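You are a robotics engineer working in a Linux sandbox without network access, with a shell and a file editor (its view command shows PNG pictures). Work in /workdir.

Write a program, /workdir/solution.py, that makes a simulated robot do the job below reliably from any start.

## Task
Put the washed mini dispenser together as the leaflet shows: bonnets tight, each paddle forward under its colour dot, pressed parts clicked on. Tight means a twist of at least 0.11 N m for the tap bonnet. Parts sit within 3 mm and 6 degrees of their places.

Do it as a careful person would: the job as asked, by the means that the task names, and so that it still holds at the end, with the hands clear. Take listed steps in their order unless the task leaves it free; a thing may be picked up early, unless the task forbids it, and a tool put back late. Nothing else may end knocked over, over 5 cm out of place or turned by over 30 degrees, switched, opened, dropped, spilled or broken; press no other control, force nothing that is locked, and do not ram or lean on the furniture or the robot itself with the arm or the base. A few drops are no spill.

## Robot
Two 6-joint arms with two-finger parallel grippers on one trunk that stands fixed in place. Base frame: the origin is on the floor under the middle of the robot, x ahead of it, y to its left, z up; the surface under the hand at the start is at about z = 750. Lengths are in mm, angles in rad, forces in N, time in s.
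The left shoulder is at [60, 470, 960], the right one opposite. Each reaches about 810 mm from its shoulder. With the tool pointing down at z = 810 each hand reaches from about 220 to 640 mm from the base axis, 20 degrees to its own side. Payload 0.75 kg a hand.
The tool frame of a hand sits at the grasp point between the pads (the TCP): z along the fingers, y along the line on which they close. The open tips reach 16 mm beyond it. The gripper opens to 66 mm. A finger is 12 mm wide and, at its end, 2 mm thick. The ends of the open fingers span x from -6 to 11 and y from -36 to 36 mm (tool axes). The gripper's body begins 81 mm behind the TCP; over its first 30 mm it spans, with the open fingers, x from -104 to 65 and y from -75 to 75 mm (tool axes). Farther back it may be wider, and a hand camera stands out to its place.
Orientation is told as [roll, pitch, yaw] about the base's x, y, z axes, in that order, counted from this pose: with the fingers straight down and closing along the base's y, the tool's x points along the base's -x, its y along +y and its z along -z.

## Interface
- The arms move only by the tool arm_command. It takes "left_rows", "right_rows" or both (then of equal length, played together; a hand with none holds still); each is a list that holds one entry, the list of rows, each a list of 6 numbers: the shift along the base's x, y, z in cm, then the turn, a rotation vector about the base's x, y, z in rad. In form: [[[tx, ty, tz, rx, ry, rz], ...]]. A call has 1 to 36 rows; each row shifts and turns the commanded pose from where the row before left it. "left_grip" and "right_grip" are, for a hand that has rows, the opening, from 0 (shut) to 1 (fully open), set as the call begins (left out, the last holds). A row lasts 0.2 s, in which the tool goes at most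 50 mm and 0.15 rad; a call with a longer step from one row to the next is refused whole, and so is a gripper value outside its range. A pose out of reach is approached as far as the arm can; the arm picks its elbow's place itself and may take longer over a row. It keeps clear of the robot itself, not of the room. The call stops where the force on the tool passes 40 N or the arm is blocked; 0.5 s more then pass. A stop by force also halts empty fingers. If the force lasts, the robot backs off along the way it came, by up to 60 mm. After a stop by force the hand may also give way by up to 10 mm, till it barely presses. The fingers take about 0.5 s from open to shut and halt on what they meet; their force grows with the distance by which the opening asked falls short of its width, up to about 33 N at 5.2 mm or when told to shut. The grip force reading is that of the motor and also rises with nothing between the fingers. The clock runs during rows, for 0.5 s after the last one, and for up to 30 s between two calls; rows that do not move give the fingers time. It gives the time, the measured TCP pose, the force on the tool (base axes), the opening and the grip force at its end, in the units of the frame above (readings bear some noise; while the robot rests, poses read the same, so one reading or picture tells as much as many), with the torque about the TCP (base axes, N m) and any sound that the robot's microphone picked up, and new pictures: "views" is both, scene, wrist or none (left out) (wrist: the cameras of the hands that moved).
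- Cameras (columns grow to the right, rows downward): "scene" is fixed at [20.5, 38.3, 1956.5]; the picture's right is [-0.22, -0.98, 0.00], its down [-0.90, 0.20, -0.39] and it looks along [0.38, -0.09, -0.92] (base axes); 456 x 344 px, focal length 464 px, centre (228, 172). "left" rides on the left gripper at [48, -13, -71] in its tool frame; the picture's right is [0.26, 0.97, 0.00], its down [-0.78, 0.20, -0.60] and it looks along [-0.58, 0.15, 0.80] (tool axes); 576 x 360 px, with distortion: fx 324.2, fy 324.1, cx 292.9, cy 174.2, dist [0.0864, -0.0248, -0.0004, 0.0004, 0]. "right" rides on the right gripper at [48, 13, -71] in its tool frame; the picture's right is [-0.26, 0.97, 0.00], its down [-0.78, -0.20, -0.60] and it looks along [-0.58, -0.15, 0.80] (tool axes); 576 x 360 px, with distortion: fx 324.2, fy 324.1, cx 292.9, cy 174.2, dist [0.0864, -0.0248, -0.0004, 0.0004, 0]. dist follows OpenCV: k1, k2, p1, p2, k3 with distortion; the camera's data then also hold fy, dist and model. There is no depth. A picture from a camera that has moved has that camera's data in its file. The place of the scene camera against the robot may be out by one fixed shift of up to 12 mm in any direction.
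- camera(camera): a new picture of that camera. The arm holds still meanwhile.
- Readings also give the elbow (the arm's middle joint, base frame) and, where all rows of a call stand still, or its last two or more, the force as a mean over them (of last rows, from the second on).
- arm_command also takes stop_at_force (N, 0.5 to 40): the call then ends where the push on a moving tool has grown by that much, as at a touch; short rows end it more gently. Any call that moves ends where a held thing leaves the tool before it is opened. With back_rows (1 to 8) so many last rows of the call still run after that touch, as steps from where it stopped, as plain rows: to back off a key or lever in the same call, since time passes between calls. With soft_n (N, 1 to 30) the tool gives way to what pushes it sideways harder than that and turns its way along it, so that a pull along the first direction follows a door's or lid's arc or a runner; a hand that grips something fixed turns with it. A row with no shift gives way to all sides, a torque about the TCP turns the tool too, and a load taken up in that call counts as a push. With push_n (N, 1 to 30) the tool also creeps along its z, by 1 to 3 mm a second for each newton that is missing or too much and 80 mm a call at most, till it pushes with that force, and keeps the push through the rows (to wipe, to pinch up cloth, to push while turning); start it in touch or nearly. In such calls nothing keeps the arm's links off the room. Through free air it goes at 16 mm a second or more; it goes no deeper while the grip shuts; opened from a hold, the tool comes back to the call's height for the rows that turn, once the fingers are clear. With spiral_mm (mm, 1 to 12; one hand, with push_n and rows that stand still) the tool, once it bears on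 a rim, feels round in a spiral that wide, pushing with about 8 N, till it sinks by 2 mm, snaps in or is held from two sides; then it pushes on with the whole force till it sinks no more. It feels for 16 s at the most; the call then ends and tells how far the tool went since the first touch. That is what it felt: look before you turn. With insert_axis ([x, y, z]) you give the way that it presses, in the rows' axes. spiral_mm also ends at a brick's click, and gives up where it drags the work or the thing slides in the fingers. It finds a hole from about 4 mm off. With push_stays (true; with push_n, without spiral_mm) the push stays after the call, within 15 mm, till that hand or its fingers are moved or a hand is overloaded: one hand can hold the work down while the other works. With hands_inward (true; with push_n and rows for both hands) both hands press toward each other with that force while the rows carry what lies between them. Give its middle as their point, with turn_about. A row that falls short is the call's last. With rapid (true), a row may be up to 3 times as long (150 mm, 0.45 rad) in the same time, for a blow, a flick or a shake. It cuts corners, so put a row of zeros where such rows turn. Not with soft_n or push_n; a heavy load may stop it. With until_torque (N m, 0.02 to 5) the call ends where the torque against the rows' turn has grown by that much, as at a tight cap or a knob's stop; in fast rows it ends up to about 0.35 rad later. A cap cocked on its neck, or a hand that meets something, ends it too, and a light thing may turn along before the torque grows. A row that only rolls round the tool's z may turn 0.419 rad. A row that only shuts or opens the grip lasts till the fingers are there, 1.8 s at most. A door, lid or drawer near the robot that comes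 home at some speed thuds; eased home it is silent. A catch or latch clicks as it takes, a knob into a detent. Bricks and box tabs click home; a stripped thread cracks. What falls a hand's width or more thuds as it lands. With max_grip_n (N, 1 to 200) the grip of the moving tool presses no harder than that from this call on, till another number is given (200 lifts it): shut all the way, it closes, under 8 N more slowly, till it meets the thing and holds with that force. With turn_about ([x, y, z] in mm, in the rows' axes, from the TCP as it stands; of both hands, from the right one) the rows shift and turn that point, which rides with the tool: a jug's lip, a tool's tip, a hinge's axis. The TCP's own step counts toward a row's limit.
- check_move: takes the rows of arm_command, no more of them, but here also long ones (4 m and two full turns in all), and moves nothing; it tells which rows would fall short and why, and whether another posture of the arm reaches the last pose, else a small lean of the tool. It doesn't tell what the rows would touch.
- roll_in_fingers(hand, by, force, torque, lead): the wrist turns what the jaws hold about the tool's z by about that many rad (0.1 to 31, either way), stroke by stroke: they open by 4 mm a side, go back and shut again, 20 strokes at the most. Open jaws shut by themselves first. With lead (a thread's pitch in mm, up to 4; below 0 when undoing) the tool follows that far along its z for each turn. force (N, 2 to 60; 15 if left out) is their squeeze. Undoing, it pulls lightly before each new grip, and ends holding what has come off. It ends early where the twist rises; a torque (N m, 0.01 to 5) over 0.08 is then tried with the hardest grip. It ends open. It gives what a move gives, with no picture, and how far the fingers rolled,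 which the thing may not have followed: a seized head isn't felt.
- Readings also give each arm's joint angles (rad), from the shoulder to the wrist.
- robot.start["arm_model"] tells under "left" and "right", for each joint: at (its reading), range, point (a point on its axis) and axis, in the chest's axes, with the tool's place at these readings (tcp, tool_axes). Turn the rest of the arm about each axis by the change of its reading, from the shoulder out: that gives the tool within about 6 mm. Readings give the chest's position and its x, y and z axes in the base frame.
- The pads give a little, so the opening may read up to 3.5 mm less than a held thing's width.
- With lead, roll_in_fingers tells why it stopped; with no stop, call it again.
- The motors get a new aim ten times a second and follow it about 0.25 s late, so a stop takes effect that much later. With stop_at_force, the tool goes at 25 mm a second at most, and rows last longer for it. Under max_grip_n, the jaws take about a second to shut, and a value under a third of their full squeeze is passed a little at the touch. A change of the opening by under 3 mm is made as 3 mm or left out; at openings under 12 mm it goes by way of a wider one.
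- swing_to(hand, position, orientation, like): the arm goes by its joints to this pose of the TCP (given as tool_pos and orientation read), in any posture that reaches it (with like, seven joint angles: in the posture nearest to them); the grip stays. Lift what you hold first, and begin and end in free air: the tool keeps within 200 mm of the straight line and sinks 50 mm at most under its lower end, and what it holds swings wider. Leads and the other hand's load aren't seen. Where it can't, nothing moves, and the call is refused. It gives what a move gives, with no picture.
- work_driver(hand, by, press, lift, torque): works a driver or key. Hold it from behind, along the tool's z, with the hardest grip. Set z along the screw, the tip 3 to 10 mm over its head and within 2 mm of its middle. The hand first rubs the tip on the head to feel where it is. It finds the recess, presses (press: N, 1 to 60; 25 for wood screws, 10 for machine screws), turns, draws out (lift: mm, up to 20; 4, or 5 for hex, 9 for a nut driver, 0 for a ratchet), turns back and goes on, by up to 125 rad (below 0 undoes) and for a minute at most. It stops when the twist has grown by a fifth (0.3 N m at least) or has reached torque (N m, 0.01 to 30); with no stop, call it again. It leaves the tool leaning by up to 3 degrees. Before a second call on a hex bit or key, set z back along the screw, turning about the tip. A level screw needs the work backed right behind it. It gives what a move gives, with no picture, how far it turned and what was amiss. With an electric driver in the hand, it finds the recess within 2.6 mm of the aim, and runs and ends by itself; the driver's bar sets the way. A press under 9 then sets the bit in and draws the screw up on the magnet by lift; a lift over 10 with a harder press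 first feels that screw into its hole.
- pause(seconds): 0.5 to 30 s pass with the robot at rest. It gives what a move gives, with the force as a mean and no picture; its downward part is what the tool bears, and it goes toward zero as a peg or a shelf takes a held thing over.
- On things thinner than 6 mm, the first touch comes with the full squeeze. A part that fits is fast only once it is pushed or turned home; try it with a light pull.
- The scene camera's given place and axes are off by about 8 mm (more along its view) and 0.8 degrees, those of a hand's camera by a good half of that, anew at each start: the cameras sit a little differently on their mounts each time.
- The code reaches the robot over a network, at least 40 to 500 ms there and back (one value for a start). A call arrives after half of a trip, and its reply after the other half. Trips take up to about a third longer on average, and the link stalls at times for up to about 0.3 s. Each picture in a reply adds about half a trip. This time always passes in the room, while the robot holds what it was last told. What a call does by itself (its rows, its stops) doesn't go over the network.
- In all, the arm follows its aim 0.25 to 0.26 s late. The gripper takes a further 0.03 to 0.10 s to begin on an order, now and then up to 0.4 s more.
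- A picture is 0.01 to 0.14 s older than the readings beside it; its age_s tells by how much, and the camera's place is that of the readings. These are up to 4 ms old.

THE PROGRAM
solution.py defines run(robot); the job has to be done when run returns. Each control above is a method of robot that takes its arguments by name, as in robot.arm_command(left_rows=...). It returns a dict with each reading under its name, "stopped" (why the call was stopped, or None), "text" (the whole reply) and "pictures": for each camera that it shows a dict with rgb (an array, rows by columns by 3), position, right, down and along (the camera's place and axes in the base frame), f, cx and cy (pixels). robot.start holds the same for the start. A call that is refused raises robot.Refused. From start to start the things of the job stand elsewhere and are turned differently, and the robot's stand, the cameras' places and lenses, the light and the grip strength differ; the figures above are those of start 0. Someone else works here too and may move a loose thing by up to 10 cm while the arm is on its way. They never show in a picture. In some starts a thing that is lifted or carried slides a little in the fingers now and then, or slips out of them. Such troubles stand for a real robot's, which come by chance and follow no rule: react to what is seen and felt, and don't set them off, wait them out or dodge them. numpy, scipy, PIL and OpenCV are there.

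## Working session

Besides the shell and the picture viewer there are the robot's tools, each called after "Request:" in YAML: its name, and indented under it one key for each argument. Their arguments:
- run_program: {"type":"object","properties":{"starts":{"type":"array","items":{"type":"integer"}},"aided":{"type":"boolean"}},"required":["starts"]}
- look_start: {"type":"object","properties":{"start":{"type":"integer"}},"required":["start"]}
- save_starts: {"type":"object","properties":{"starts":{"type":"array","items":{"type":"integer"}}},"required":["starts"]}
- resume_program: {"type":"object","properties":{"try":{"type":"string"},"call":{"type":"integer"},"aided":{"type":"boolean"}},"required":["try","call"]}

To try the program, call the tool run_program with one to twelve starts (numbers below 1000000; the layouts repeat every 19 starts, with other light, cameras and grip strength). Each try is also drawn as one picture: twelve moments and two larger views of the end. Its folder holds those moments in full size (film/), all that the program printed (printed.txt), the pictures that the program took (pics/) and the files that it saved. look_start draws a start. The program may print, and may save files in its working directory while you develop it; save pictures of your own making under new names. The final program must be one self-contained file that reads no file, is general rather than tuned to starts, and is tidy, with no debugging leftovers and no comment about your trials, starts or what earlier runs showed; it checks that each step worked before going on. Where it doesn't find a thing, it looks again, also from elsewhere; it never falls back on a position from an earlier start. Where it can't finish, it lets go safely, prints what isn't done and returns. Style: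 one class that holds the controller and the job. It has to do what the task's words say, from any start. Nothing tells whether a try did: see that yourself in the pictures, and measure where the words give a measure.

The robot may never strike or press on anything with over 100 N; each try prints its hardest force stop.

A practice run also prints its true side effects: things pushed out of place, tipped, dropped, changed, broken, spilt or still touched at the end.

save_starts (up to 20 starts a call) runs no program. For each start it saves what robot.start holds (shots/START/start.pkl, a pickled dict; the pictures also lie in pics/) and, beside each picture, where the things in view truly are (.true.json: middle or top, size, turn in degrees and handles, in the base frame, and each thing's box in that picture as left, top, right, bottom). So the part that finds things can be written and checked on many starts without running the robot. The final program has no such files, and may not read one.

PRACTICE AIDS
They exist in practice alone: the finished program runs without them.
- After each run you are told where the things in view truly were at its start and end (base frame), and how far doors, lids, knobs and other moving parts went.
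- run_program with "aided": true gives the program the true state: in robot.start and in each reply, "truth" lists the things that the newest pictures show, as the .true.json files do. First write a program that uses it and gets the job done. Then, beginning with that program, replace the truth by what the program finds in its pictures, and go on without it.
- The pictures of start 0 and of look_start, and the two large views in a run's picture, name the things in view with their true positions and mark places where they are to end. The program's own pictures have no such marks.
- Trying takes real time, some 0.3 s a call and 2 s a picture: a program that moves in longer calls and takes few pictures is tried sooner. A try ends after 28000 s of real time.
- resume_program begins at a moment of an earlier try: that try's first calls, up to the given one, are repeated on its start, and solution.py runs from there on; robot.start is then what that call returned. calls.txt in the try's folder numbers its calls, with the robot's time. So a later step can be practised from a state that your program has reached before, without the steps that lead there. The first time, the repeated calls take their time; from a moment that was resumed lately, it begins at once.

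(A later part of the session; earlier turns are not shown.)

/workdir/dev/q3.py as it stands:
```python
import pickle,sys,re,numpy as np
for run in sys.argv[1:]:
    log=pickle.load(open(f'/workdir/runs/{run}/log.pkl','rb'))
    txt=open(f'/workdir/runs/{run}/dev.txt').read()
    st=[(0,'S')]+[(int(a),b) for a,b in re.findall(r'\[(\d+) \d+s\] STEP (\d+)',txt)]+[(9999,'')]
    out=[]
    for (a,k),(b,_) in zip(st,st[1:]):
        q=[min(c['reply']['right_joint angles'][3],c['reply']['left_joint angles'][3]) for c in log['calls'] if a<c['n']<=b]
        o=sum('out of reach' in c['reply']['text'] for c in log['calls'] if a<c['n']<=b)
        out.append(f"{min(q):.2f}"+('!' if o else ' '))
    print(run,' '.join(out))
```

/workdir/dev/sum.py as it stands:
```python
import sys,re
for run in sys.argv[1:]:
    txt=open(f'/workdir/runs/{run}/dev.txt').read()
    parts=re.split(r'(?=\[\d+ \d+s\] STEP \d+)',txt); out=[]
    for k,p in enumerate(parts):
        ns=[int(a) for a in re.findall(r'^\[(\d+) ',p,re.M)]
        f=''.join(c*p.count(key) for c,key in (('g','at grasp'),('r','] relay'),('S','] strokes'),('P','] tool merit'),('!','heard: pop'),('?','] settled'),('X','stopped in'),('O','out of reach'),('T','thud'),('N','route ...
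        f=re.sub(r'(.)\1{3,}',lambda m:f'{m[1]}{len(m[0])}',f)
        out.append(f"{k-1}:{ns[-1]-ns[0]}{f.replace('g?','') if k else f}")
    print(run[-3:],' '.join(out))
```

```bash
cd /workdir; cat src/h_job.py
```

```text
    # ------------------------------------------------------------ fitting parts

    def place(self, seat, offset=(0, 0, 0)):
        """The pose of a part in its seat, or that far off it."""
        return self.where(seat.base) @ seat.pose @ frame(offset)

    def misfit(self, part, seat):
        """The step from a seat to the part, in the seat's frame; turns in which the part looks the same don't count."""
        pose = inv(self.place(seat)) @ self.where(part)
        period = 2 * np.pi / (part.kind.turns or 1000)
        return np.r_[pose[:3, 3], pose[:2, 2], (heading(pose[:2, 0]) + period / 2) % period - period / 2]

    def bring(self, arm, part, seat):
        """Holds the part just over where it enters its seat."""
        spin = self.best_spin(arm, part, self.place(seat, seat.stop))
        if spin is None:
            return False

        def joints(height):
            tool = self.tool_for(arm, part, self.place(seat, seat.entry - 3 * UP) @ spin)
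            return self.above(arm, tool, self.foot(arm, part), height)

        def check():
            view = self.snap(arm)
            self.check_dispenser(view, seat.base)
            return self.inspect(view, part)

        for _ in range(3):
            if not (self.travel(arm, joints(28)) and check()):
                return False
            self.state_of('seen', arm, part, seat)
            self.follow(arm, [joints(14)], pace=5.0)
            self.steer(arm, self.foot(arm, part), self.place(seat, seat.entry + 5 * UP)[:3, 3])
            if not check():
                return False
            self.state_of('seen', arm, part, seat)
            if norm(self.misfit(part, seat)[3:5]) < 3.5 * DEG:
                break
        twist = self.misfit(part, seat)[5] / self.where(arm)[2, 2]
        if abs(twist) > 0.5 * DEG:
            self.follow(arm, [arm.joints - twist * np.eye(6)[5]], pace=3.0)
        off = self.settle(arm, self.foot(arm, part), self.place(seat, seat.entry + 3 * UP)[:3, 3])
        self.state_of('settled', arm, part, seat)
        return off < 2

    def lower(self, arm, part, seat, drop, force, aside=0):
        """Takes the held part that much farther down, pushing with that force if it meets something. Gives its height."""
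        offset = np.r_[seat.stop[:2], max(self.misfit(part, seat)[2] - drop, seat.stop[2])]
        self.steer(arm, self.foot(arm, part), self.place(seat, offset + aside)[:3, 3], -force * UP)
        self.state_of(f'lower {drop} {force} {aside}', arm, part, seat)
        return self.misfit(part, seat)[2] - seat.stop[2]

    def insert(self, arm, part, seat):
        """Takes the held part from its seat's entry to where the hand lets go. On the rim it feels round for the way in."""
        rim = 2.2 if part.name in ("bonnet", "grille") else max(3.5, 0.5 * (seat.entry - seat.stop)[2])
        force, height, asides = 0, self.misfit(part, seat)[2] - seat.stop[2], list(ring(3, 0, sides=6))
        while height > 2 and force < 8 and self.holds(arm, part):
            before, height = height, self.lower(arm, part, seat, 8, force)
            while force and asides and height > max(before - 1, rim):
                height = self.lower(arm, part, seat, 8, 2, asides.pop())
            force += 2.5 * (before - height < 2)
        return height < rim and self.holds(arm, part)

    def press(self, part, seat):
        """Presses a part down with the shut fingertips till it clicks, or is down and doesn't yield to the full force."""
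        arm = self.right
        top, height = carried(self.place(seat), part.shape.high * UP), max(self.misfit(part, seat)[2], 0)
        tool = self.best_tool(arm, top, HEEL, 0, [part])
        if tool is None or not self.travel(arm, self.above(arm, tool, HEEL, height + 14), grip=0):
            return
        self.settle(arm, HEEL, top + (height + 4) * UP, within=1.5, tries=2)
        for force in PUSHES:
            if not self.fast:
                self.steer(arm, HEEL, top, -force * UP)
                self.state_of(f'press {force} {carried(self.where(arm), HEEL) - top}', arm)
        self.relax(arm)
        self.loosen(part, doubts(0.5, 5, 1, 0))
        self.follow(arm, [self.lifted(arm, arm.joints, HEEL, 30)], pace=10.0)
        if self.confirm(arm, part) and self.misfit(part, seat)[2] < 0.8:
            self.fast = True

    def push_in(self, part, seat):
        """Pushes the pan home with the shut fingertips."""
        arm, ahead, way = self.right, self.place(seat)[:3, 0], -self.misfit(part, seat)[0]
        tool = self.best_tool(arm, self.place(seat, (part.shape.low[0], 0, 13))[:3, 3], TOE, 0, [part], -(way + 12) * ahead)
        if tool is None or not self.travel(arm, self.joints_for(arm, frame(-(way + 12) * ahead) @ tool), grip=0):
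            return
        for force in (2, 6):
            self.glide(arm, tool, force=force * ahead, pace=4.0)
            self.state_of(f'push in {force} {step_to(tool, self.where(arm)) * DG} {self.true("pan")} {self.true("mini disp")}', arm)
        short = min(step_to(tool, self.where(arm))[:3] @ ahead + 1, 0)
        self.put(part, seat.pose @ frame((short, 0, 0)), doubts(1.5, 0.5, 0.5, 1), seat.base)
        self.glide(arm, frame(-25 * ahead + 20 * UP) @ self.where(arm), pace=10.0)
        self.confirm(arm, part)

    def best_stroke(self, part, seat):
        """The arm, and the tool's poses in a bonnet's frame, for a long stroke with a well bent elbow and little lean."""
        choices, angles = [], np.arange(8, -9, -1) * STROKE_STEP
        for arm in (self.right, self.left):
            tree = self.obstacles(arm, but=[part, self.other(arm)])
            for lean in LEANS:
                tools = np.array([frame(part.kind.hold) @ tool_axes(angle, lean) @ frame(-HUB) for angle in angles])
                able = self.merits(arm, self.place(seat) @ tools, part.kind.width + 10, tree) > -np.inf
                elbow = self.joints_for(arm, self.place(seat, seat.stop) @ tools)[:, 2]
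                able &= elbow > 0.58 + 0.5 * lean
                runs = np.cumsum(~able)
                able &= runs == np.bincount(runs, able).argmax()
                merit = min(able.sum(), 10) + able.sum() / 10 - 5 * lean - 10 * (1 - elbow[able].min(initial=1)) - (arm is self.left)
                choices.append((merit, arm, tools[able]))
        self.log('strokes', [(c[1].name[0], len(c[2]), round(float(c[0]), 1)) for c in choices])
        return max(choices, key=lambda choice: choice[0])[1:]

    def screw(self, part, seat):
        """Turns a bonnet down stroke by stroke, till it has gone its whole thread and resists the twist.

        The first stroke is made with open fingers; it and the free strokes tell the wrist's own friction.
        """
        arm, stroke = self.best_stroke(part, seat)
        width, height, resisted, free = part.kind.width + 10, min(self.misfit(part, seat)[2], THREAD), 0, []

        def tools():
            return self.place(seat, max(height, 0) * UP) @ stroke

        if len(stroke) < 3 or not (arm is self.right or self.park(self.right)):
            return
        if not self.travel(arm, self.above(arm, tools()[0], HUB, 25), grip=width):
            return
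        for count in range(int(45 / (len(stroke) * STROKE_STEP))):
            if count % 4 == 0 or resisted > 1 or height < -1.5:
                view = self.snap(arm)
                self.check_dispenser(view, but=part)
                if not self.track(view, part, doubts(1, 4, 1, 0)):
                    break
                self.log('bonnet', self.misfit(part, seat) * DG)
                if self.misfit(part, seat)[2] > max(height, 0) + 2:
                    height, resisted = min(self.misfit(part, seat)[2], THREAD), 0
                self.fast = resisted > 1 or height < -1.5
                if self.fast:
                    break
            if not count:
                self.settle(arm, HUB, carried(tools()[0], HUB), within=1.0, tries=3)
            path = self.joints_for(arm, tools())
            turned = self.follow(arm, path, force=-3 * UP, grip=0 if count else width, wait=4, rest=1, max_grip_n=SQUEEZE["bonnet"])
            twist = -self.where(arm)[:3, 2] @ self.reply[arm.name + "_torque"]
            self.state_of(f'stroke {count} {height:.1f} twist {twist:.2f} off {carried(inv(self.place(seat)) @ self.where(arm), HUB)} {self.true("bonnet", self.place(seat)[:3, 3])} {self.true("mini disp")}', arm)
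            if count and not (turned and self.holds(arm, part)):
                break
            extra = twist - np.median(free) if free else 0
            cocked = extra > 2 * TIGHT and height > THREAD / 2
            resisted += extra > TIGHT and height < 1.2
            if extra <= TIGHT:
                free.append(twist)
            height -= (count and not cocked) * PITCH * (len(path) - 1) * STROKE_STEP / (2 * np.pi)
            self.loosen(self.dispenser, doubts(0.5, 0, 0, 0.2))
            self.put(part, seat.pose @ frame(max(height, 0) * UP), doubts(0.2, 1, 0.5, 0.1), seat.base)
            self.follow(arm, path[-2::-1], grip=0 if cocked else width, wait=2, rest=1)
        self.withdraw(arm, width)
        self.park(self.left)
        if not self.fast:
            self.look_over()
            self.confirm(self.right, part)

    def fetch(self, part, seat):
        """Gets a part into the right hand. False if that failed, or if the part first had to be set down in better reach."""
        goal = self.place(seat, seat.stop)
        plan = self.plan(self.right, part, self.resting(part), goal)
        if part.parent is None and plan.merit < -5 and self.relay(part, goal, plan.merit):
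            return False
        if plan.merit > -np.inf and self.take(part, plan):
            return True
        self.free_hand(self.right)
        return False

    def set_in(self, part, seat):
        """Takes the held part into its seat, presses it if the fingers can follow it home, and lets go."""
        arm = self.right
        for _ in range(2):
            if not self.bring(arm, part, seat):
                break
            if self.insert(arm, part, seat) or not self.holds(arm, part):
                self.fast = False
                for force in PUSHES if seat.way == "press" and not seat.stop[2] else ():
                    if self.holds(arm, part) and not self.fast:
                        self.lower(arm, part, seat, 3, force)
                self.release(arm, part, self.place(seat, seat.stop * (seat.way != "lay"))[2, 3], seat.base)
                return
            self.relax(arm)
        self.relax(arm)
        self.free_hand(arm)
        self.look_over()

    def entered(self, part, seat):
        """Whether a part stands in its seat's mouth, and only has to be made fast."""
        if part.parent is not seat.base or seat.way == "lay":
            return False
        misfit = self.misfit(part, seat)
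        return (self.fast or (seat.way == "screw" and misfit[2] < THREAD / 2)
                or (np.abs(misfit) < [40 if seat.way == "slide" else 5, 5, 12, 0.15, 0.15, 0.07]).all())

    def seated(self, part, seat):
        """Whether a part shows in its seat. A click or a rising twist is needed where due, and vouches for the last millimetres."""
        if part.parent is not seat.base:
            return False
        misfit, due = self.misfit(part, seat), seat.way in ("press", "screw")
        self.log('misfit', part.name, misfit * DG, self.fast, self.true(part.name, self.where(part)[:3, 3]), self.true('mini disp'))
        slack = 2 if due or part.name == "spring" else 1
        return ((self.fast or not due) and norm(misfit[:3]) < 2.8 * slack
                and norm(misfit[3:5]) < 5 * slack * DEG and abs(misfit[5]) < (3 + 1.5 * slack) * DEG)

    def fit(self, seat):
        """Fits a part in its seat, trying anew after what goes wrong. False if that didn't work."""
        spares = [seat.part] if seat.part else [part for part in self.parts if part.name == seat.name and part not in self.fitted()]
        self.fast = False
        for _ in range(12):
            part = min(spares, key=lambda part: (part.anchor is None, part.parent is None))
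            if self.seated(part, seat):
                seat.part = part
                return True
            if part.anchor is None and not self.locate(part):
                break
            if self.entered(part, seat):
                {"press": self.press, "slide": self.push_in, "screw": self.screw}[seat.way](part, seat)
            elif part.parent is self.right or self.fetch(part, seat):
                self.set_in(part, seat)
        seat.part = None
        return False

    # ------------------------------------------------------------ the job

    def seats(self):
        """The leaflet's steps. entry is where a part first meets its seat, and stop where the hand lets go of it."""
        def seat(name, place, way, entry, stop=(0, 0, 0), base=self.dispenser):
            return Record(name=name, base=base, pose=frame(place), way=way, entry=np.array(entry), stop=np.array(stop), part=None)

        def at_taps(name, height, way, entry, stop=0):
            return [seat(name.format(colour), (*tap[:2], height), way, entry * UP, stop * UP) for colour, tap in TAPS.items()]

        collar, pan = self.parts[1], self.parts[4]
        return [seat("baffle", PEG - 14.5 * UP, "press", 15 * UP, 8 * UP), seat("collar", TANK - 39 * UP, "lay", 14 * UP),
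                seat("spike", 8 * UP, "press", 14 * UP, base=collar), seat("filter", BOSS - 8.8 * UP, "press", 10 * UP),
                seat("pan", (-89.2, 0, 8), "slide", (-26, 0, 10), (-26, 0, 0)), seat("grille", 18 * UP, "lay", 6 * UP, base=pan),
                *at_taps("plunger", 150, "lay", 17), *at_taps("spring", 164.3, "lay", 38, 8),
                *at_taps("bonnet", 158.8, "screw", 21, THREAD), *at_taps("{} paddle", 186.2, "press", 16)]

    def get_bearings(self):
        """Finds the dispenser and its parts, and learns the errors of arms and cameras on the way."""
        for arm in (self.left, self.right):
            self.calibrate_camera(arm)
        if not self.find_dispenser(self.right):
            return False
        for arm, parts in ((self.right, self.parts[4:]), (self.left, self.parts[:4])):
            self.calibrate(arm, VIEWS[arm.name])
            if arm is self.right:
                self.put(self.surroundings, frame(self.where(self.dispenser)[:3, 3]), doubts(0.1, 0.1, 0.01, 0.01))
            self.survey(arm, carried(self.where(self.surroundings), SPOTS[arm.name][:6]), parts)
            self.park(arm)
        return True

    def draw_near(self):
        """Slides the dispenser toward the right arm where its tank is too far off."""
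        pose = self.where(self.dispenser)
        beyond = norm((carried(pose, TANK) - SHOULDER["right"] - self.state[self.right.index[6:9]])[:2]) - TANK_REACH
        self.log('beyond', beyond)
        if beyond > 15:
            self.shift(self.right, pose[:3, :3] @ [-0.96, -0.4, 0] * beyond)

    def slide_back(self):
        """Slides the dispenser back to near where it stood."""
        for _ in range(2):
            way = step_to(self.where(self.dispenser), self.where(self.surroundings))[:3] * [1, 1, 0]
            self.log('displaced', way)
            if norm(way) > 32:
                self.shift(self.right, way - 22 * unit(way))

    def do_step(self, seat):
        """One step of the leaflet. The dispenser goes back before the pan goes in, and the pan is checked again under the grille."""
        if seat.name == "pan":
            self.slide_back()
        if not self.fit(seat):
            return False
        if seat.name == "grille":
            self.look_over()
            return self.fit(next(step for step in self.steps if step.name == "pan"))
        return True

    def work(self):
        """Does the job, takes the hands away, and gives the steps that aren't done."""
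        if self.get_bearings():
            self.checkpoint('surveyed')
            self.draw_near()
            if all(self.do_step(seat) for seat in self.steps):
                self.look_over()
        for arm in (self.right, self.left):
            self.free_hand(arm)
            self.park(arm)
        self.fast = True
        return [seat for seat in self.steps if not (seat.part and self.seated(seat.part, seat))]
```

```bash
cd /workdir; cat dev/mk.sh dev/devkit.py dev/xc.py dev/x10.py dev/xr.sh; cat dev/dry.py; cat dev/dall.sh; cat dev/ed.py
```

```text
#!/bin/bash
cd /workdir; cat src/[a-y]_*.py dev/devkit.py dev/xc.py dev/$1.py > solution.py; python3 -c "import solution"


import pickle, time, traceback, os
np.set_printoptions(linewidth=200, suppress=True, precision=2)
DG = np.array([1, 1, 1, 57.3, 57.3, 57.3])


class Loader(pickle.Unpickler):
    def persistent_load(s, i): return Record


class Counted:
    def __init__(s, robot):
        s.robot, s.start, s.Refused, s.n, s.calls, s.truth, s.owner = robot, robot.start, robot.Refused, 0, [], {}, None
        s.note(robot.start)

    def note(s, r):
        for t in r.get('truth') or []:
            L = s.truth.setdefault(t['name'], [])
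            L[:] = [u for u in L if np.linalg.norm(np.subtract(u['centre'], t['centre'])) > 12 and t['name'] in ('tap spring', 'tap plunger', 'tap bonnet', 'parts tray')][-3:] + [t]

    def __getattr__(s, name):
        f = getattr(s.robot, name)
        def g(**kw):
            t = time.time(); r = f(**kw); s.n += 1; s.note(r)
            s.calls.append(dict(n=s.n, name=name, kw=kw, real=time.time() - t, reply={k: v for k, v in r.items() if k != 'pictures'}))
            for l in r['text'].split('\n'):
                if s.owner and not l.startswith(('t:', 'left_', 'right_', 'chest', 'right joints', 'left joints', 'taken', 'stops so far')): s.owner.log('   >>', l[:300])
            return r
        return g


class Dev(Assembler):
    def __init__(s, robot):
        s.pics = []; s.tag = ''; s.t0 = time.time(); s.lines = open('dev.txt', 'w')
        super().__init__(Counted(robot))

    def log(s, *a):
        print(f"[{s.robot.n} {time.time()-s.t0:.0f}s]", *a, file=s.lines, flush=True)

    def take_view(s, arm, **k):
        v = super().take_view(arm, **k); picture = s.reply['pictures'][arm.name]; v.no = len(s.pics)
        s.pics.append(dict(tag=s.tag, h=arm.name, pic=picture, n=s.robot.n, width=arm.width, joints=arm.joints, cam=s.where(arm.camera), tool=s.where(arm), fits=[],
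                           things={i: s.where(t) for i, t in enumerate(s.things) if t.anchor is not None}, truth=s.robot.calls[-1]['reply'].get('truth') if s.robot.calls else None))
        return v

    def observe(s, view, thing, *a, **k):
        ok = super().observe(view, thing, *a, **k); f = s.last_fit; name = getattr(thing, 'name', 'fingers')
        s.log('pic', view.no, view.arm.name, name, 'OK' if ok else 'NO', f and f"share {f.share:.2f} n {f.count} surprise {f.surprise:.1f} step {f.step*DG}")
        s.pics[view.no]['fits'].append((name, bool(ok), inv(s.where(view.arm.camera)) @ s.where(thing)))
        s.pics[view.no]['cam'] = s.where(view.arm.camera); s.pics[view.no]['tool'] = s.where(view.arm)
        return ok

    def state_of(s, tag, arm, part=None, goal=None):
        r = s.reply
        s.log(tag, 'F', np.array(r[arm.name + '_contact_force']), 'w', arm.width, 'q3 %.2f' % arm.joints[2], 'lag', ((arm.aim - command(arm.joints)) * 1e3).round(),
              *(['part', (s.misfit(part, goal) if isinstance(goal, Record) else step_to(goal, s.where(part))) * DG] if part else []), 'Tz', r[arm.name + '_torque'][2], s.true(part.name, s.where(part)[:3, 3]) if part else '', '')

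    def true(s, name, near=None):
        L = [t for t in s.reply.get('truth') or [] if name in t['name']]
        if near is not None: L = sorted(L, key=lambda t: norm(t['centre'] - near))[:1]
        return ' '.join(f"<{t['centre']} yaw {t.get('yaw')} tilt {t.get('tilt')} z {t.get('foot_top_z')}>" for t in L)

    def checkpoint(s, name):
        d = {k: v for k, v in vars(s).items() if k not in ('robot', 'pics', 'lines', 't0', 'last_fit')}
        pickle.dump(d, open(f'cp_{s.robot.n}.pkl', 'wb')); s.log('CHECKPOINT', name, s.robot.n)

    def do_step(s, seat):
        k = [q is seat for q in s.steps].index(True); s.tag = seat.name; s.log('STEP', k, s.tag)
        ok = super().do_step(seat)
        if ok: s.checkpoint(f'done {k} {s.tag}')
        else: s.log('FAILED', k); print('FAILED', k, s.tag)
        return ok

    def dump(s):
        pickle.dump(dict(pics=s.pics, calls=s.robot.calls, start=s.robot.start), open('log.pkl', 'wb'))


def run(robot):
    if globals().get('RESUME'):
        j = Dev.__new__(Dev); j.pics = []; j.fast = False; j.t0 = time.time(); j.lines = open('dev.txt', 'w'); j.robot = Counted(robot)
        vars(j).update(Loader(open('/workdir/runs/' + RESUME + '.pkl', 'rb')).load()); j.robot.n = int(RESUME.split('_')[-1])
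        for p in j.parts: p.kind = KINDS[p.name]; p.shape = p.kind.pinched if p.parent in (j.left, j.right) else p.kind.shape
        j.dispenser.shape = dispenser_model()
    else:
        j = Dev(robot)
    j.robot.owner = j
    try:
        experiment(j)
    except Exception:
        traceback.print_exc(); j.log(traceback.format_exc())
    j.dump(); print('calls', j.robot.n, 'pics', len(j.pics), 'real', round(time.time() - j.t0))
def steps_from(j, first, last=14):
    if all(j.do_step(seat) for seat in j.steps[first:last]): j.look_over(); j.log('FINISHED')
    j.park(j.right); j.snap(j.right)

def experiment(j):
    left = j.work(); j.log('LEFT' if left else 'FINISHED', [s.name for s in left]); print('left', [s.name for s in left])
#!/bin/bash
# xr.sh RUN/cp_N firststep [last] : build a resume experiment
cd /workdir; cat > dev/x11.py <<F

RESUME = '$1'
def experiment(j):
    steps_from(j, $2, ${3:-14})
F
dev/mk.sh x11
# kinematic dry run: perfect arm, perfect sight
exec(open('/workdir/dev/load.py').read())
import json
NAMES={'tank baffle':'baffle','bottle collar':'collar','bottle spike':'spike','air filter':'filter','drip pan':'pan','drip grille':'grille','tap plunger':'plunger','tap spring':'spring','tap bonnet':'bonnet','red paddle':'red paddle','blue paddle':'blue paddle'}
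NOMINAL=[('pan',(62,-295)),('grille',(-24,-295)),('plunger',(-158,-183)),('plunger',(-96,-183)),('spring',(-158,-233)),('spring',(-96,-233)),('bonnet',(-158,-289)),('bonnet',(-96,-289)),('red paddle',(-106,-347)),('blue paddle',(-106,-407)),('collar',(-100,250)),('baffle',(40,240)),('spike',(-105,385)),('filter',(5,375))]
class Fake:
    Refused=Exception
    def __init__(s,n): s.start=pickle.load(open(f'/workdir/shots/{n}/start.pkl','rb'))
class Dry(Assembler):
    verbose=False
    def __init__(s,n,shift=(0,0)):
        super().__init__(Fake(n)); s.calls=0; s.rows=0; s.reply=dict(s.reply,left_gripper_force=0,left_grip_force=9,right_grip_force=9); s.seen={}
        T=[]
        for f in glob.glob(f'/workdir/shots/{n}/pics/*.true.json'):
            t=json.load(open(f)); t=t if isinstance(t,list) else t['things']
            T+=[u for u in t if not any(u['name']==v['name'] and norm(np.subtract(u['centre'],v['centre']))<5 for v in T)]
        d=[t for t in T if t['name']=='mini dispenser'][0]; sh=np.r_[shift,0]
        s.D=frame(np.r_[d['centre'][:2],TABLE]+sh)@spun((d['yaw']+90)*DEG)
        for p in s.parts:
            c=[t for t in T if NAMES.get(t['name'])==p.name]
            if c:
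                t=c[0]; T.remove(t); pose=frame(np.r_[t['centre'][:2],TRAY_FLOOR+p.kind.floor]+sh)@spun((t['yaw']+90)*DEG)
                if 'paddle' in p.name: pose=pose@frame((19.5,0,0))
            else:
                for nm,xy in NOMINAL:
                    pose=frame(s.D[:3,3]+[*xy,4+p.kind.floor])
                    if nm==p.name and all(norm(pose[:2,3]-q[:2,3])>25 for q in s.seen.values()): break
            s.seen[p.number]=pose
    def log(s,*a):
        if s.verbose: print('   ',*a)
    def state_of(s,*a): pass
    def true(s,*a): return ''
    def checkpoint(s,*a): pass
    def take_view(s,arm): return Record(arm=arm,tint=np.zeros((2,2,2)),smooth=np.arange(12.).reshape(2,2,3))
    def snap(s,arm,grip=None):
        if grip is not None: arm.width=grip
        s.calls+=1; return s.take_view(arm)
    def observe(s,view,thing,*a,**k): return True
    def track(s,*a,**k): return True
    def review(s,view,things): return []
    def shown(s,*a): return 0
    def spot_dispenser(s,view): s.put(s.dispenser,s.D,np.ones(6)); return True
    def search(s,view,part): s.put(part,s.seen[part.number],np.ones(6)); return True
    def adapt(s,*a): pass
    def send(s,arm,steps,grip=None,**o):
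        s.calls+=1; s.rows+=len(steps); a=np.array(steps); assert norm(a[:,:3],axis=1).max()<50 and norm(a[:,3:],axis=1).max()<.15
        if getattr(s,'part',None): s.reply[arm.name+'_torque']=[0,0,.4*(s.misfit(*s.part)[2]<0.01 and grip==0)]
        if grip is not None:
            near=[p for p in s.parts if p.anchor is not None and norm(carried(s.where(p),[p.kind.hold,p.kind.hold*[-1,-1,1]])-carried(s.where(arm),PINCH),axis=1).min()<9]
            arm.width=max(grip,max(p.kind.width for p in near)-1 if near else 0)
        return True
    def follow(s,arm,path,force=None,**o):
        r=super().follow(arm,path,force,**o); arm.joints=np.array(path[-1]); return r
    def screw(s,part,seat):
        s.reply['stopped']=None; s.reply['right_torque']=s.reply['left_torque']=[0,0,0]; s.part=(part,seat); super().screw(part,seat); s.part=None
    def calibrate_camera(s,arm): s.park(arm)
    def press(s,part,seat):
        super().press(part,seat); part.anchor=seat.pose.copy()
    def do_step(s,seat):
        k=[q is seat for q in s.steps].index(True); s.log('STEP',k,seat.name); ok=super().do_step(seat)
        if not ok: s.log('FAILED',k)
        return ok
    def steer(s,arm,point,place,force=None,**o):
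        for _ in range(3):
            q=arm.joints.copy(); q[FINE]+=np.linalg.solve(s.leverage(arm,q,point)[:,FINE],place-carried(s.where(arm),point)); arm.joints=q
        s.calls+=1; s.rows+=6
        if force is not None and force[2]<-15: s.fast=True
        return True
#!/bin/bash
# dry runs of these layouts, two at a time
cd /workdir; echo "$@" | tr ' ' '\n' | xargs -P2 -I{} sh -c 'timeout 500 python3 dev/d1.py {} > tmp/dry/{}.txt 2>&1'
for n in "$@"; do echo $n $(grep -m1 "FAILED\|FINISHED\|Error" tmp/dry/$n.txt) $(tail -1 tmp/dry/$n.txt | cut -c1-20); awk '/STEP/{s=$2} /plan right/{p=$0} /relay/{printf "   step %s %s\n", s, $0} /at grasp/{ if (s==5||s>11) printf "   step %s %s\n", s, p}' tmp/dry/$n.txt | sed 's/  */ /g' | cut -c1-130; done
def edit(f,*pairs):
    f='/workdir/'+f; s=open(f).read()
    for a,b in pairs:
        assert a in s,(f,a)
        s=s.replace(a,b)
    open(f,'w').write(s)
def between(f,a,b,new):
    f='/workdir/'+f; s=open(f).read(); i=s.index(a); k=s.index(b,i) if b else len(s)
    open(f,'w').write(s[:i]+new+s[k:])
```

```bash
cd /workdir; ls runs | tail -40; python dev/q3.py runs/034_* 2>&1 | tail -30; python dev/sum.py runs/034_* 2>&1 | tail -60
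```

```text
015_start3
016_start0
017_start0
018_start0
019_start0
020_start0
020_start3
021_start0
021_start3
021_start6
022_start3
023_start3
024_start3
025_start3
026_start3
027_start3
028_start3
029_start3
030_start3
031_start3
032_start100
032_start101
032_start102
032_start103
032_start104
032_start105
032_start106
032_start107
034_start108
034_start110
034_start111
034_start112
034_start114
034_start115
034_start116
034_start117
034_start119
034_start120
034_start122
034_start126
Traceback (most recent call last):
  File "/workdir/dev/q3.py", line 3, in <module>
    log=pickle.load(open(f'/workdir/runs/{run}/log.pkl','rb'))
                    ~~~~^^^^^^^^^^^^^^^^^^^^^^^^^^^^^^^^^^^^^
FileNotFoundError: [Errno 2] No such file or directory: '/workdir/runs/runs/034_start108/log.pkl'
Traceback (most recent call last):
  File "/workdir/dev/sum.py", line 3, in <module>
    txt=open(f'/workdir/runs/{run}/dev.txt').read()
        ~~~~^^^^^^^^^^^^^^^^^^^^^^^^^^^^^^^^
FileNotFoundError: [Errno 2] No such file or directory: '/workdir/runs/runs/034_start108/dev.txt'
```

```bash
cd /workdir; R=$(ls runs | grep ^034); python dev/q3.py $R 2>&1 | tail -30; python dev/sum.py $R 2>&1 | tail -60; cat dev/d1.py; cat dev/sw.py
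```

```text
034_start108 0.93  1.00  0.78  1.07  0.98  1.49  1.07  0.81  1.28  1.11  1.29  0.87  1.06! 0.66  1.07 
034_start110 0.44  0.98  0.57  0.82  0.99  1.75  1.33 
034_start111 0.25 
034_start112 0.52  0.55  0.48  0.97  0.89  1.11  1.00  0.98  1.01  0.86  0.79  0.84  0.79  0.59  0.66 
034_start114 0.63  0.97  0.84  1.00  0.97  1.44  0.90  1.08  1.09  0.98  1.07  0.48  1.15  0.03!
034_start115 0.63  0.81  0.72  1.03  0.82  1.18  0.79  0.89  1.04  0.86  0.99  0.77  1.16  0.70  0.86 
034_start116 0.49  0.44  0.45  0.96  0.84  1.00  0.98  1.02  0.96  1.06  0.88  0.93  0.70  0.26  0.61 
034_start117 0.65  0.60  0.47  1.02  1.03  0.96  0.46  1.05  1.04  0.99  0.62  0.58  0.99  0.26  0.22!
034_start119 0.50  0.82  0.94  0.87  0.98  1.71  1.29  1.15  0.99 
034_start120 0.41  0.72  0.51  1.01  0.93  0.55  0.72  1.02  0.96  1.04  0.98  0.94  1.04  0.67  0.49 
034_start122 0.44  0.58  0.45  0.89  0.84  0.79  0.67  1.05  1.03  1.07  0.94  0.73  0.94  0.66  0.35 
034_start126 0.49  0.69  0.53  1.07  0.92  0.73  0.65  1.03  0.99  0.81  0.92  0.87  0.91  0.78  0.67 
108 -1:32 0:45ggrP? 1:22 2:40ggr? 3:44ggr? 4:47gPPP? 5:44ggr? 6:24 7:20 8:23 9:24 10:65gS? 11:125gS4?O 12:57g? 13:29
110 -1:32 0:46ggrP? 1:30 2:39ggr? 3:40ggr? 4:32gPP? 5:93ggr?
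111 -1:15
112 -1:38 0:46ggrP? 1:43ggr? 2:40ggr? 3:45ggr? 4:27gP? 5:39ggr? 6:21 7:21 8:22 9:44g? 10:65gS? 11:66gS? 12:62gggr? 13:29
114 -1:34 0:45ggrP? 1:41ggr? 2:44ggr? 3:44ggr? 4:28gP? 5:38ggr? 6:22 7:21 8:28 9:23 10:78gSS?X 11:65gS? 12:94g!?XO9
115 -1:32 0:42ggrP? 1:21 2:40ggr? 3:39ggr? 4:31gP? 5:40ggr? 6:22 7:27 8:22 9:24 10:59gS? 11:92gS?? 12:27 13:32
116 -1:32 0:51ggrP? 1:88g4r? 2:41ggr? 3:45ggr? 4:33gP? 5:56ggrP? 6:20 7:21 8:26 9:26 10:66gS? 11:70gS? 12:97g5r? 13:31
117 -1:44 0:48ggrP? 1:39ggr? 2:39ggr? 3:40ggr? 4:28gP? 5:41ggr? 6:20 7:24 8:24 9:23 10:101gSSS?X 11:82gS? 12:23 13:44!O14N8
119 -1:40 0:43ggrP? 1:25 2:33gr? 3:42ggr? 4:27gP? 5:40ggr? 6:23 7:40
120 -1:46P 0:46ggrP? 1:38ggr? 2:43ggr? 3:43ggr? 4:41gPP? 5:45ggr? 6:23 7:19 8:22 9:22 10:76gS? 11:76gS? 12:40ggr? 13:28
122 -1:52P 0:42ggrP? 1:35ggr? 2:44ggr? 3:38ggr? 4:42gPP? 5:64gggr?? 6:24 7:22 8:25 9:26 10:60gS? 11:61gS? 12:38ggr? 13:33g!?
126 -1:47P 0:45ggrP? 1:39ggr? 2:45ggr? 3:44ggr? 4:53gP4? 5:28 6:22 7:25 8:37 9:27 10:67gS? 11:62gS? 12:51ggr? 13:28
exec(open('/workdir/dev/dry.py').read()); exec(open('/workdir/dev/xc.py').read()); exec(open('/workdir/dev/x10.py').read())
for n in sys.argv[1:]:
    j=Dry(int(n)); j.verbose=True; t=time.time(); print('=== start',n)
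    experiment(j); print('total',j.calls,j.rows,time.time()-t)
import sys,re,glob,collections,numpy as np
# in-hand corrections after each take, and shares by part
res=collections.defaultdict(list)
for f in sorted(glob.glob('/workdir/runs/03[2-9]_*/dev.txt')+glob.glob('/workdir/runs/04*/dev.txt')):
    L=open(f).read().split('\n'); plan={}
    for i,l in enumerate(L):
        m=re.search(r'plan (\w+) (.*) lean (\d+) here',l)
        if m: plan[m[2]]=int(m[3])
        if '] width' in l:
            best=None
            for k in L[i+1:i+4]:
                m=re.search(r'pic \d+ (\w+) (.*) (OK|NO) share ([\d.]+) n \d+ surprise [\d.]+ step \[(.*)\]',k)
                if m and (best is None or float(m[4])>best[0]): best=(float(m[4]),m[2],np.array(m[5].split(),float))
            if best: res[best[1].replace('red ','').replace('blue ','')].append((plan.get(best[1]),best[0],best[2][3:],f.split('/')[3][-3:]))
for name in sys.argv[1:]:
    print(name)
    for r in sorted(res[name],key=lambda r:r[0]): print('  ',r)
for name,R in res.items(): print(name,len(R),np.percentile([r[1] for r in R],[0,10,50]).round(2),'swing',np.percentile([abs(r[2][1]) for r in R],[50,90,100]).round(1))
```

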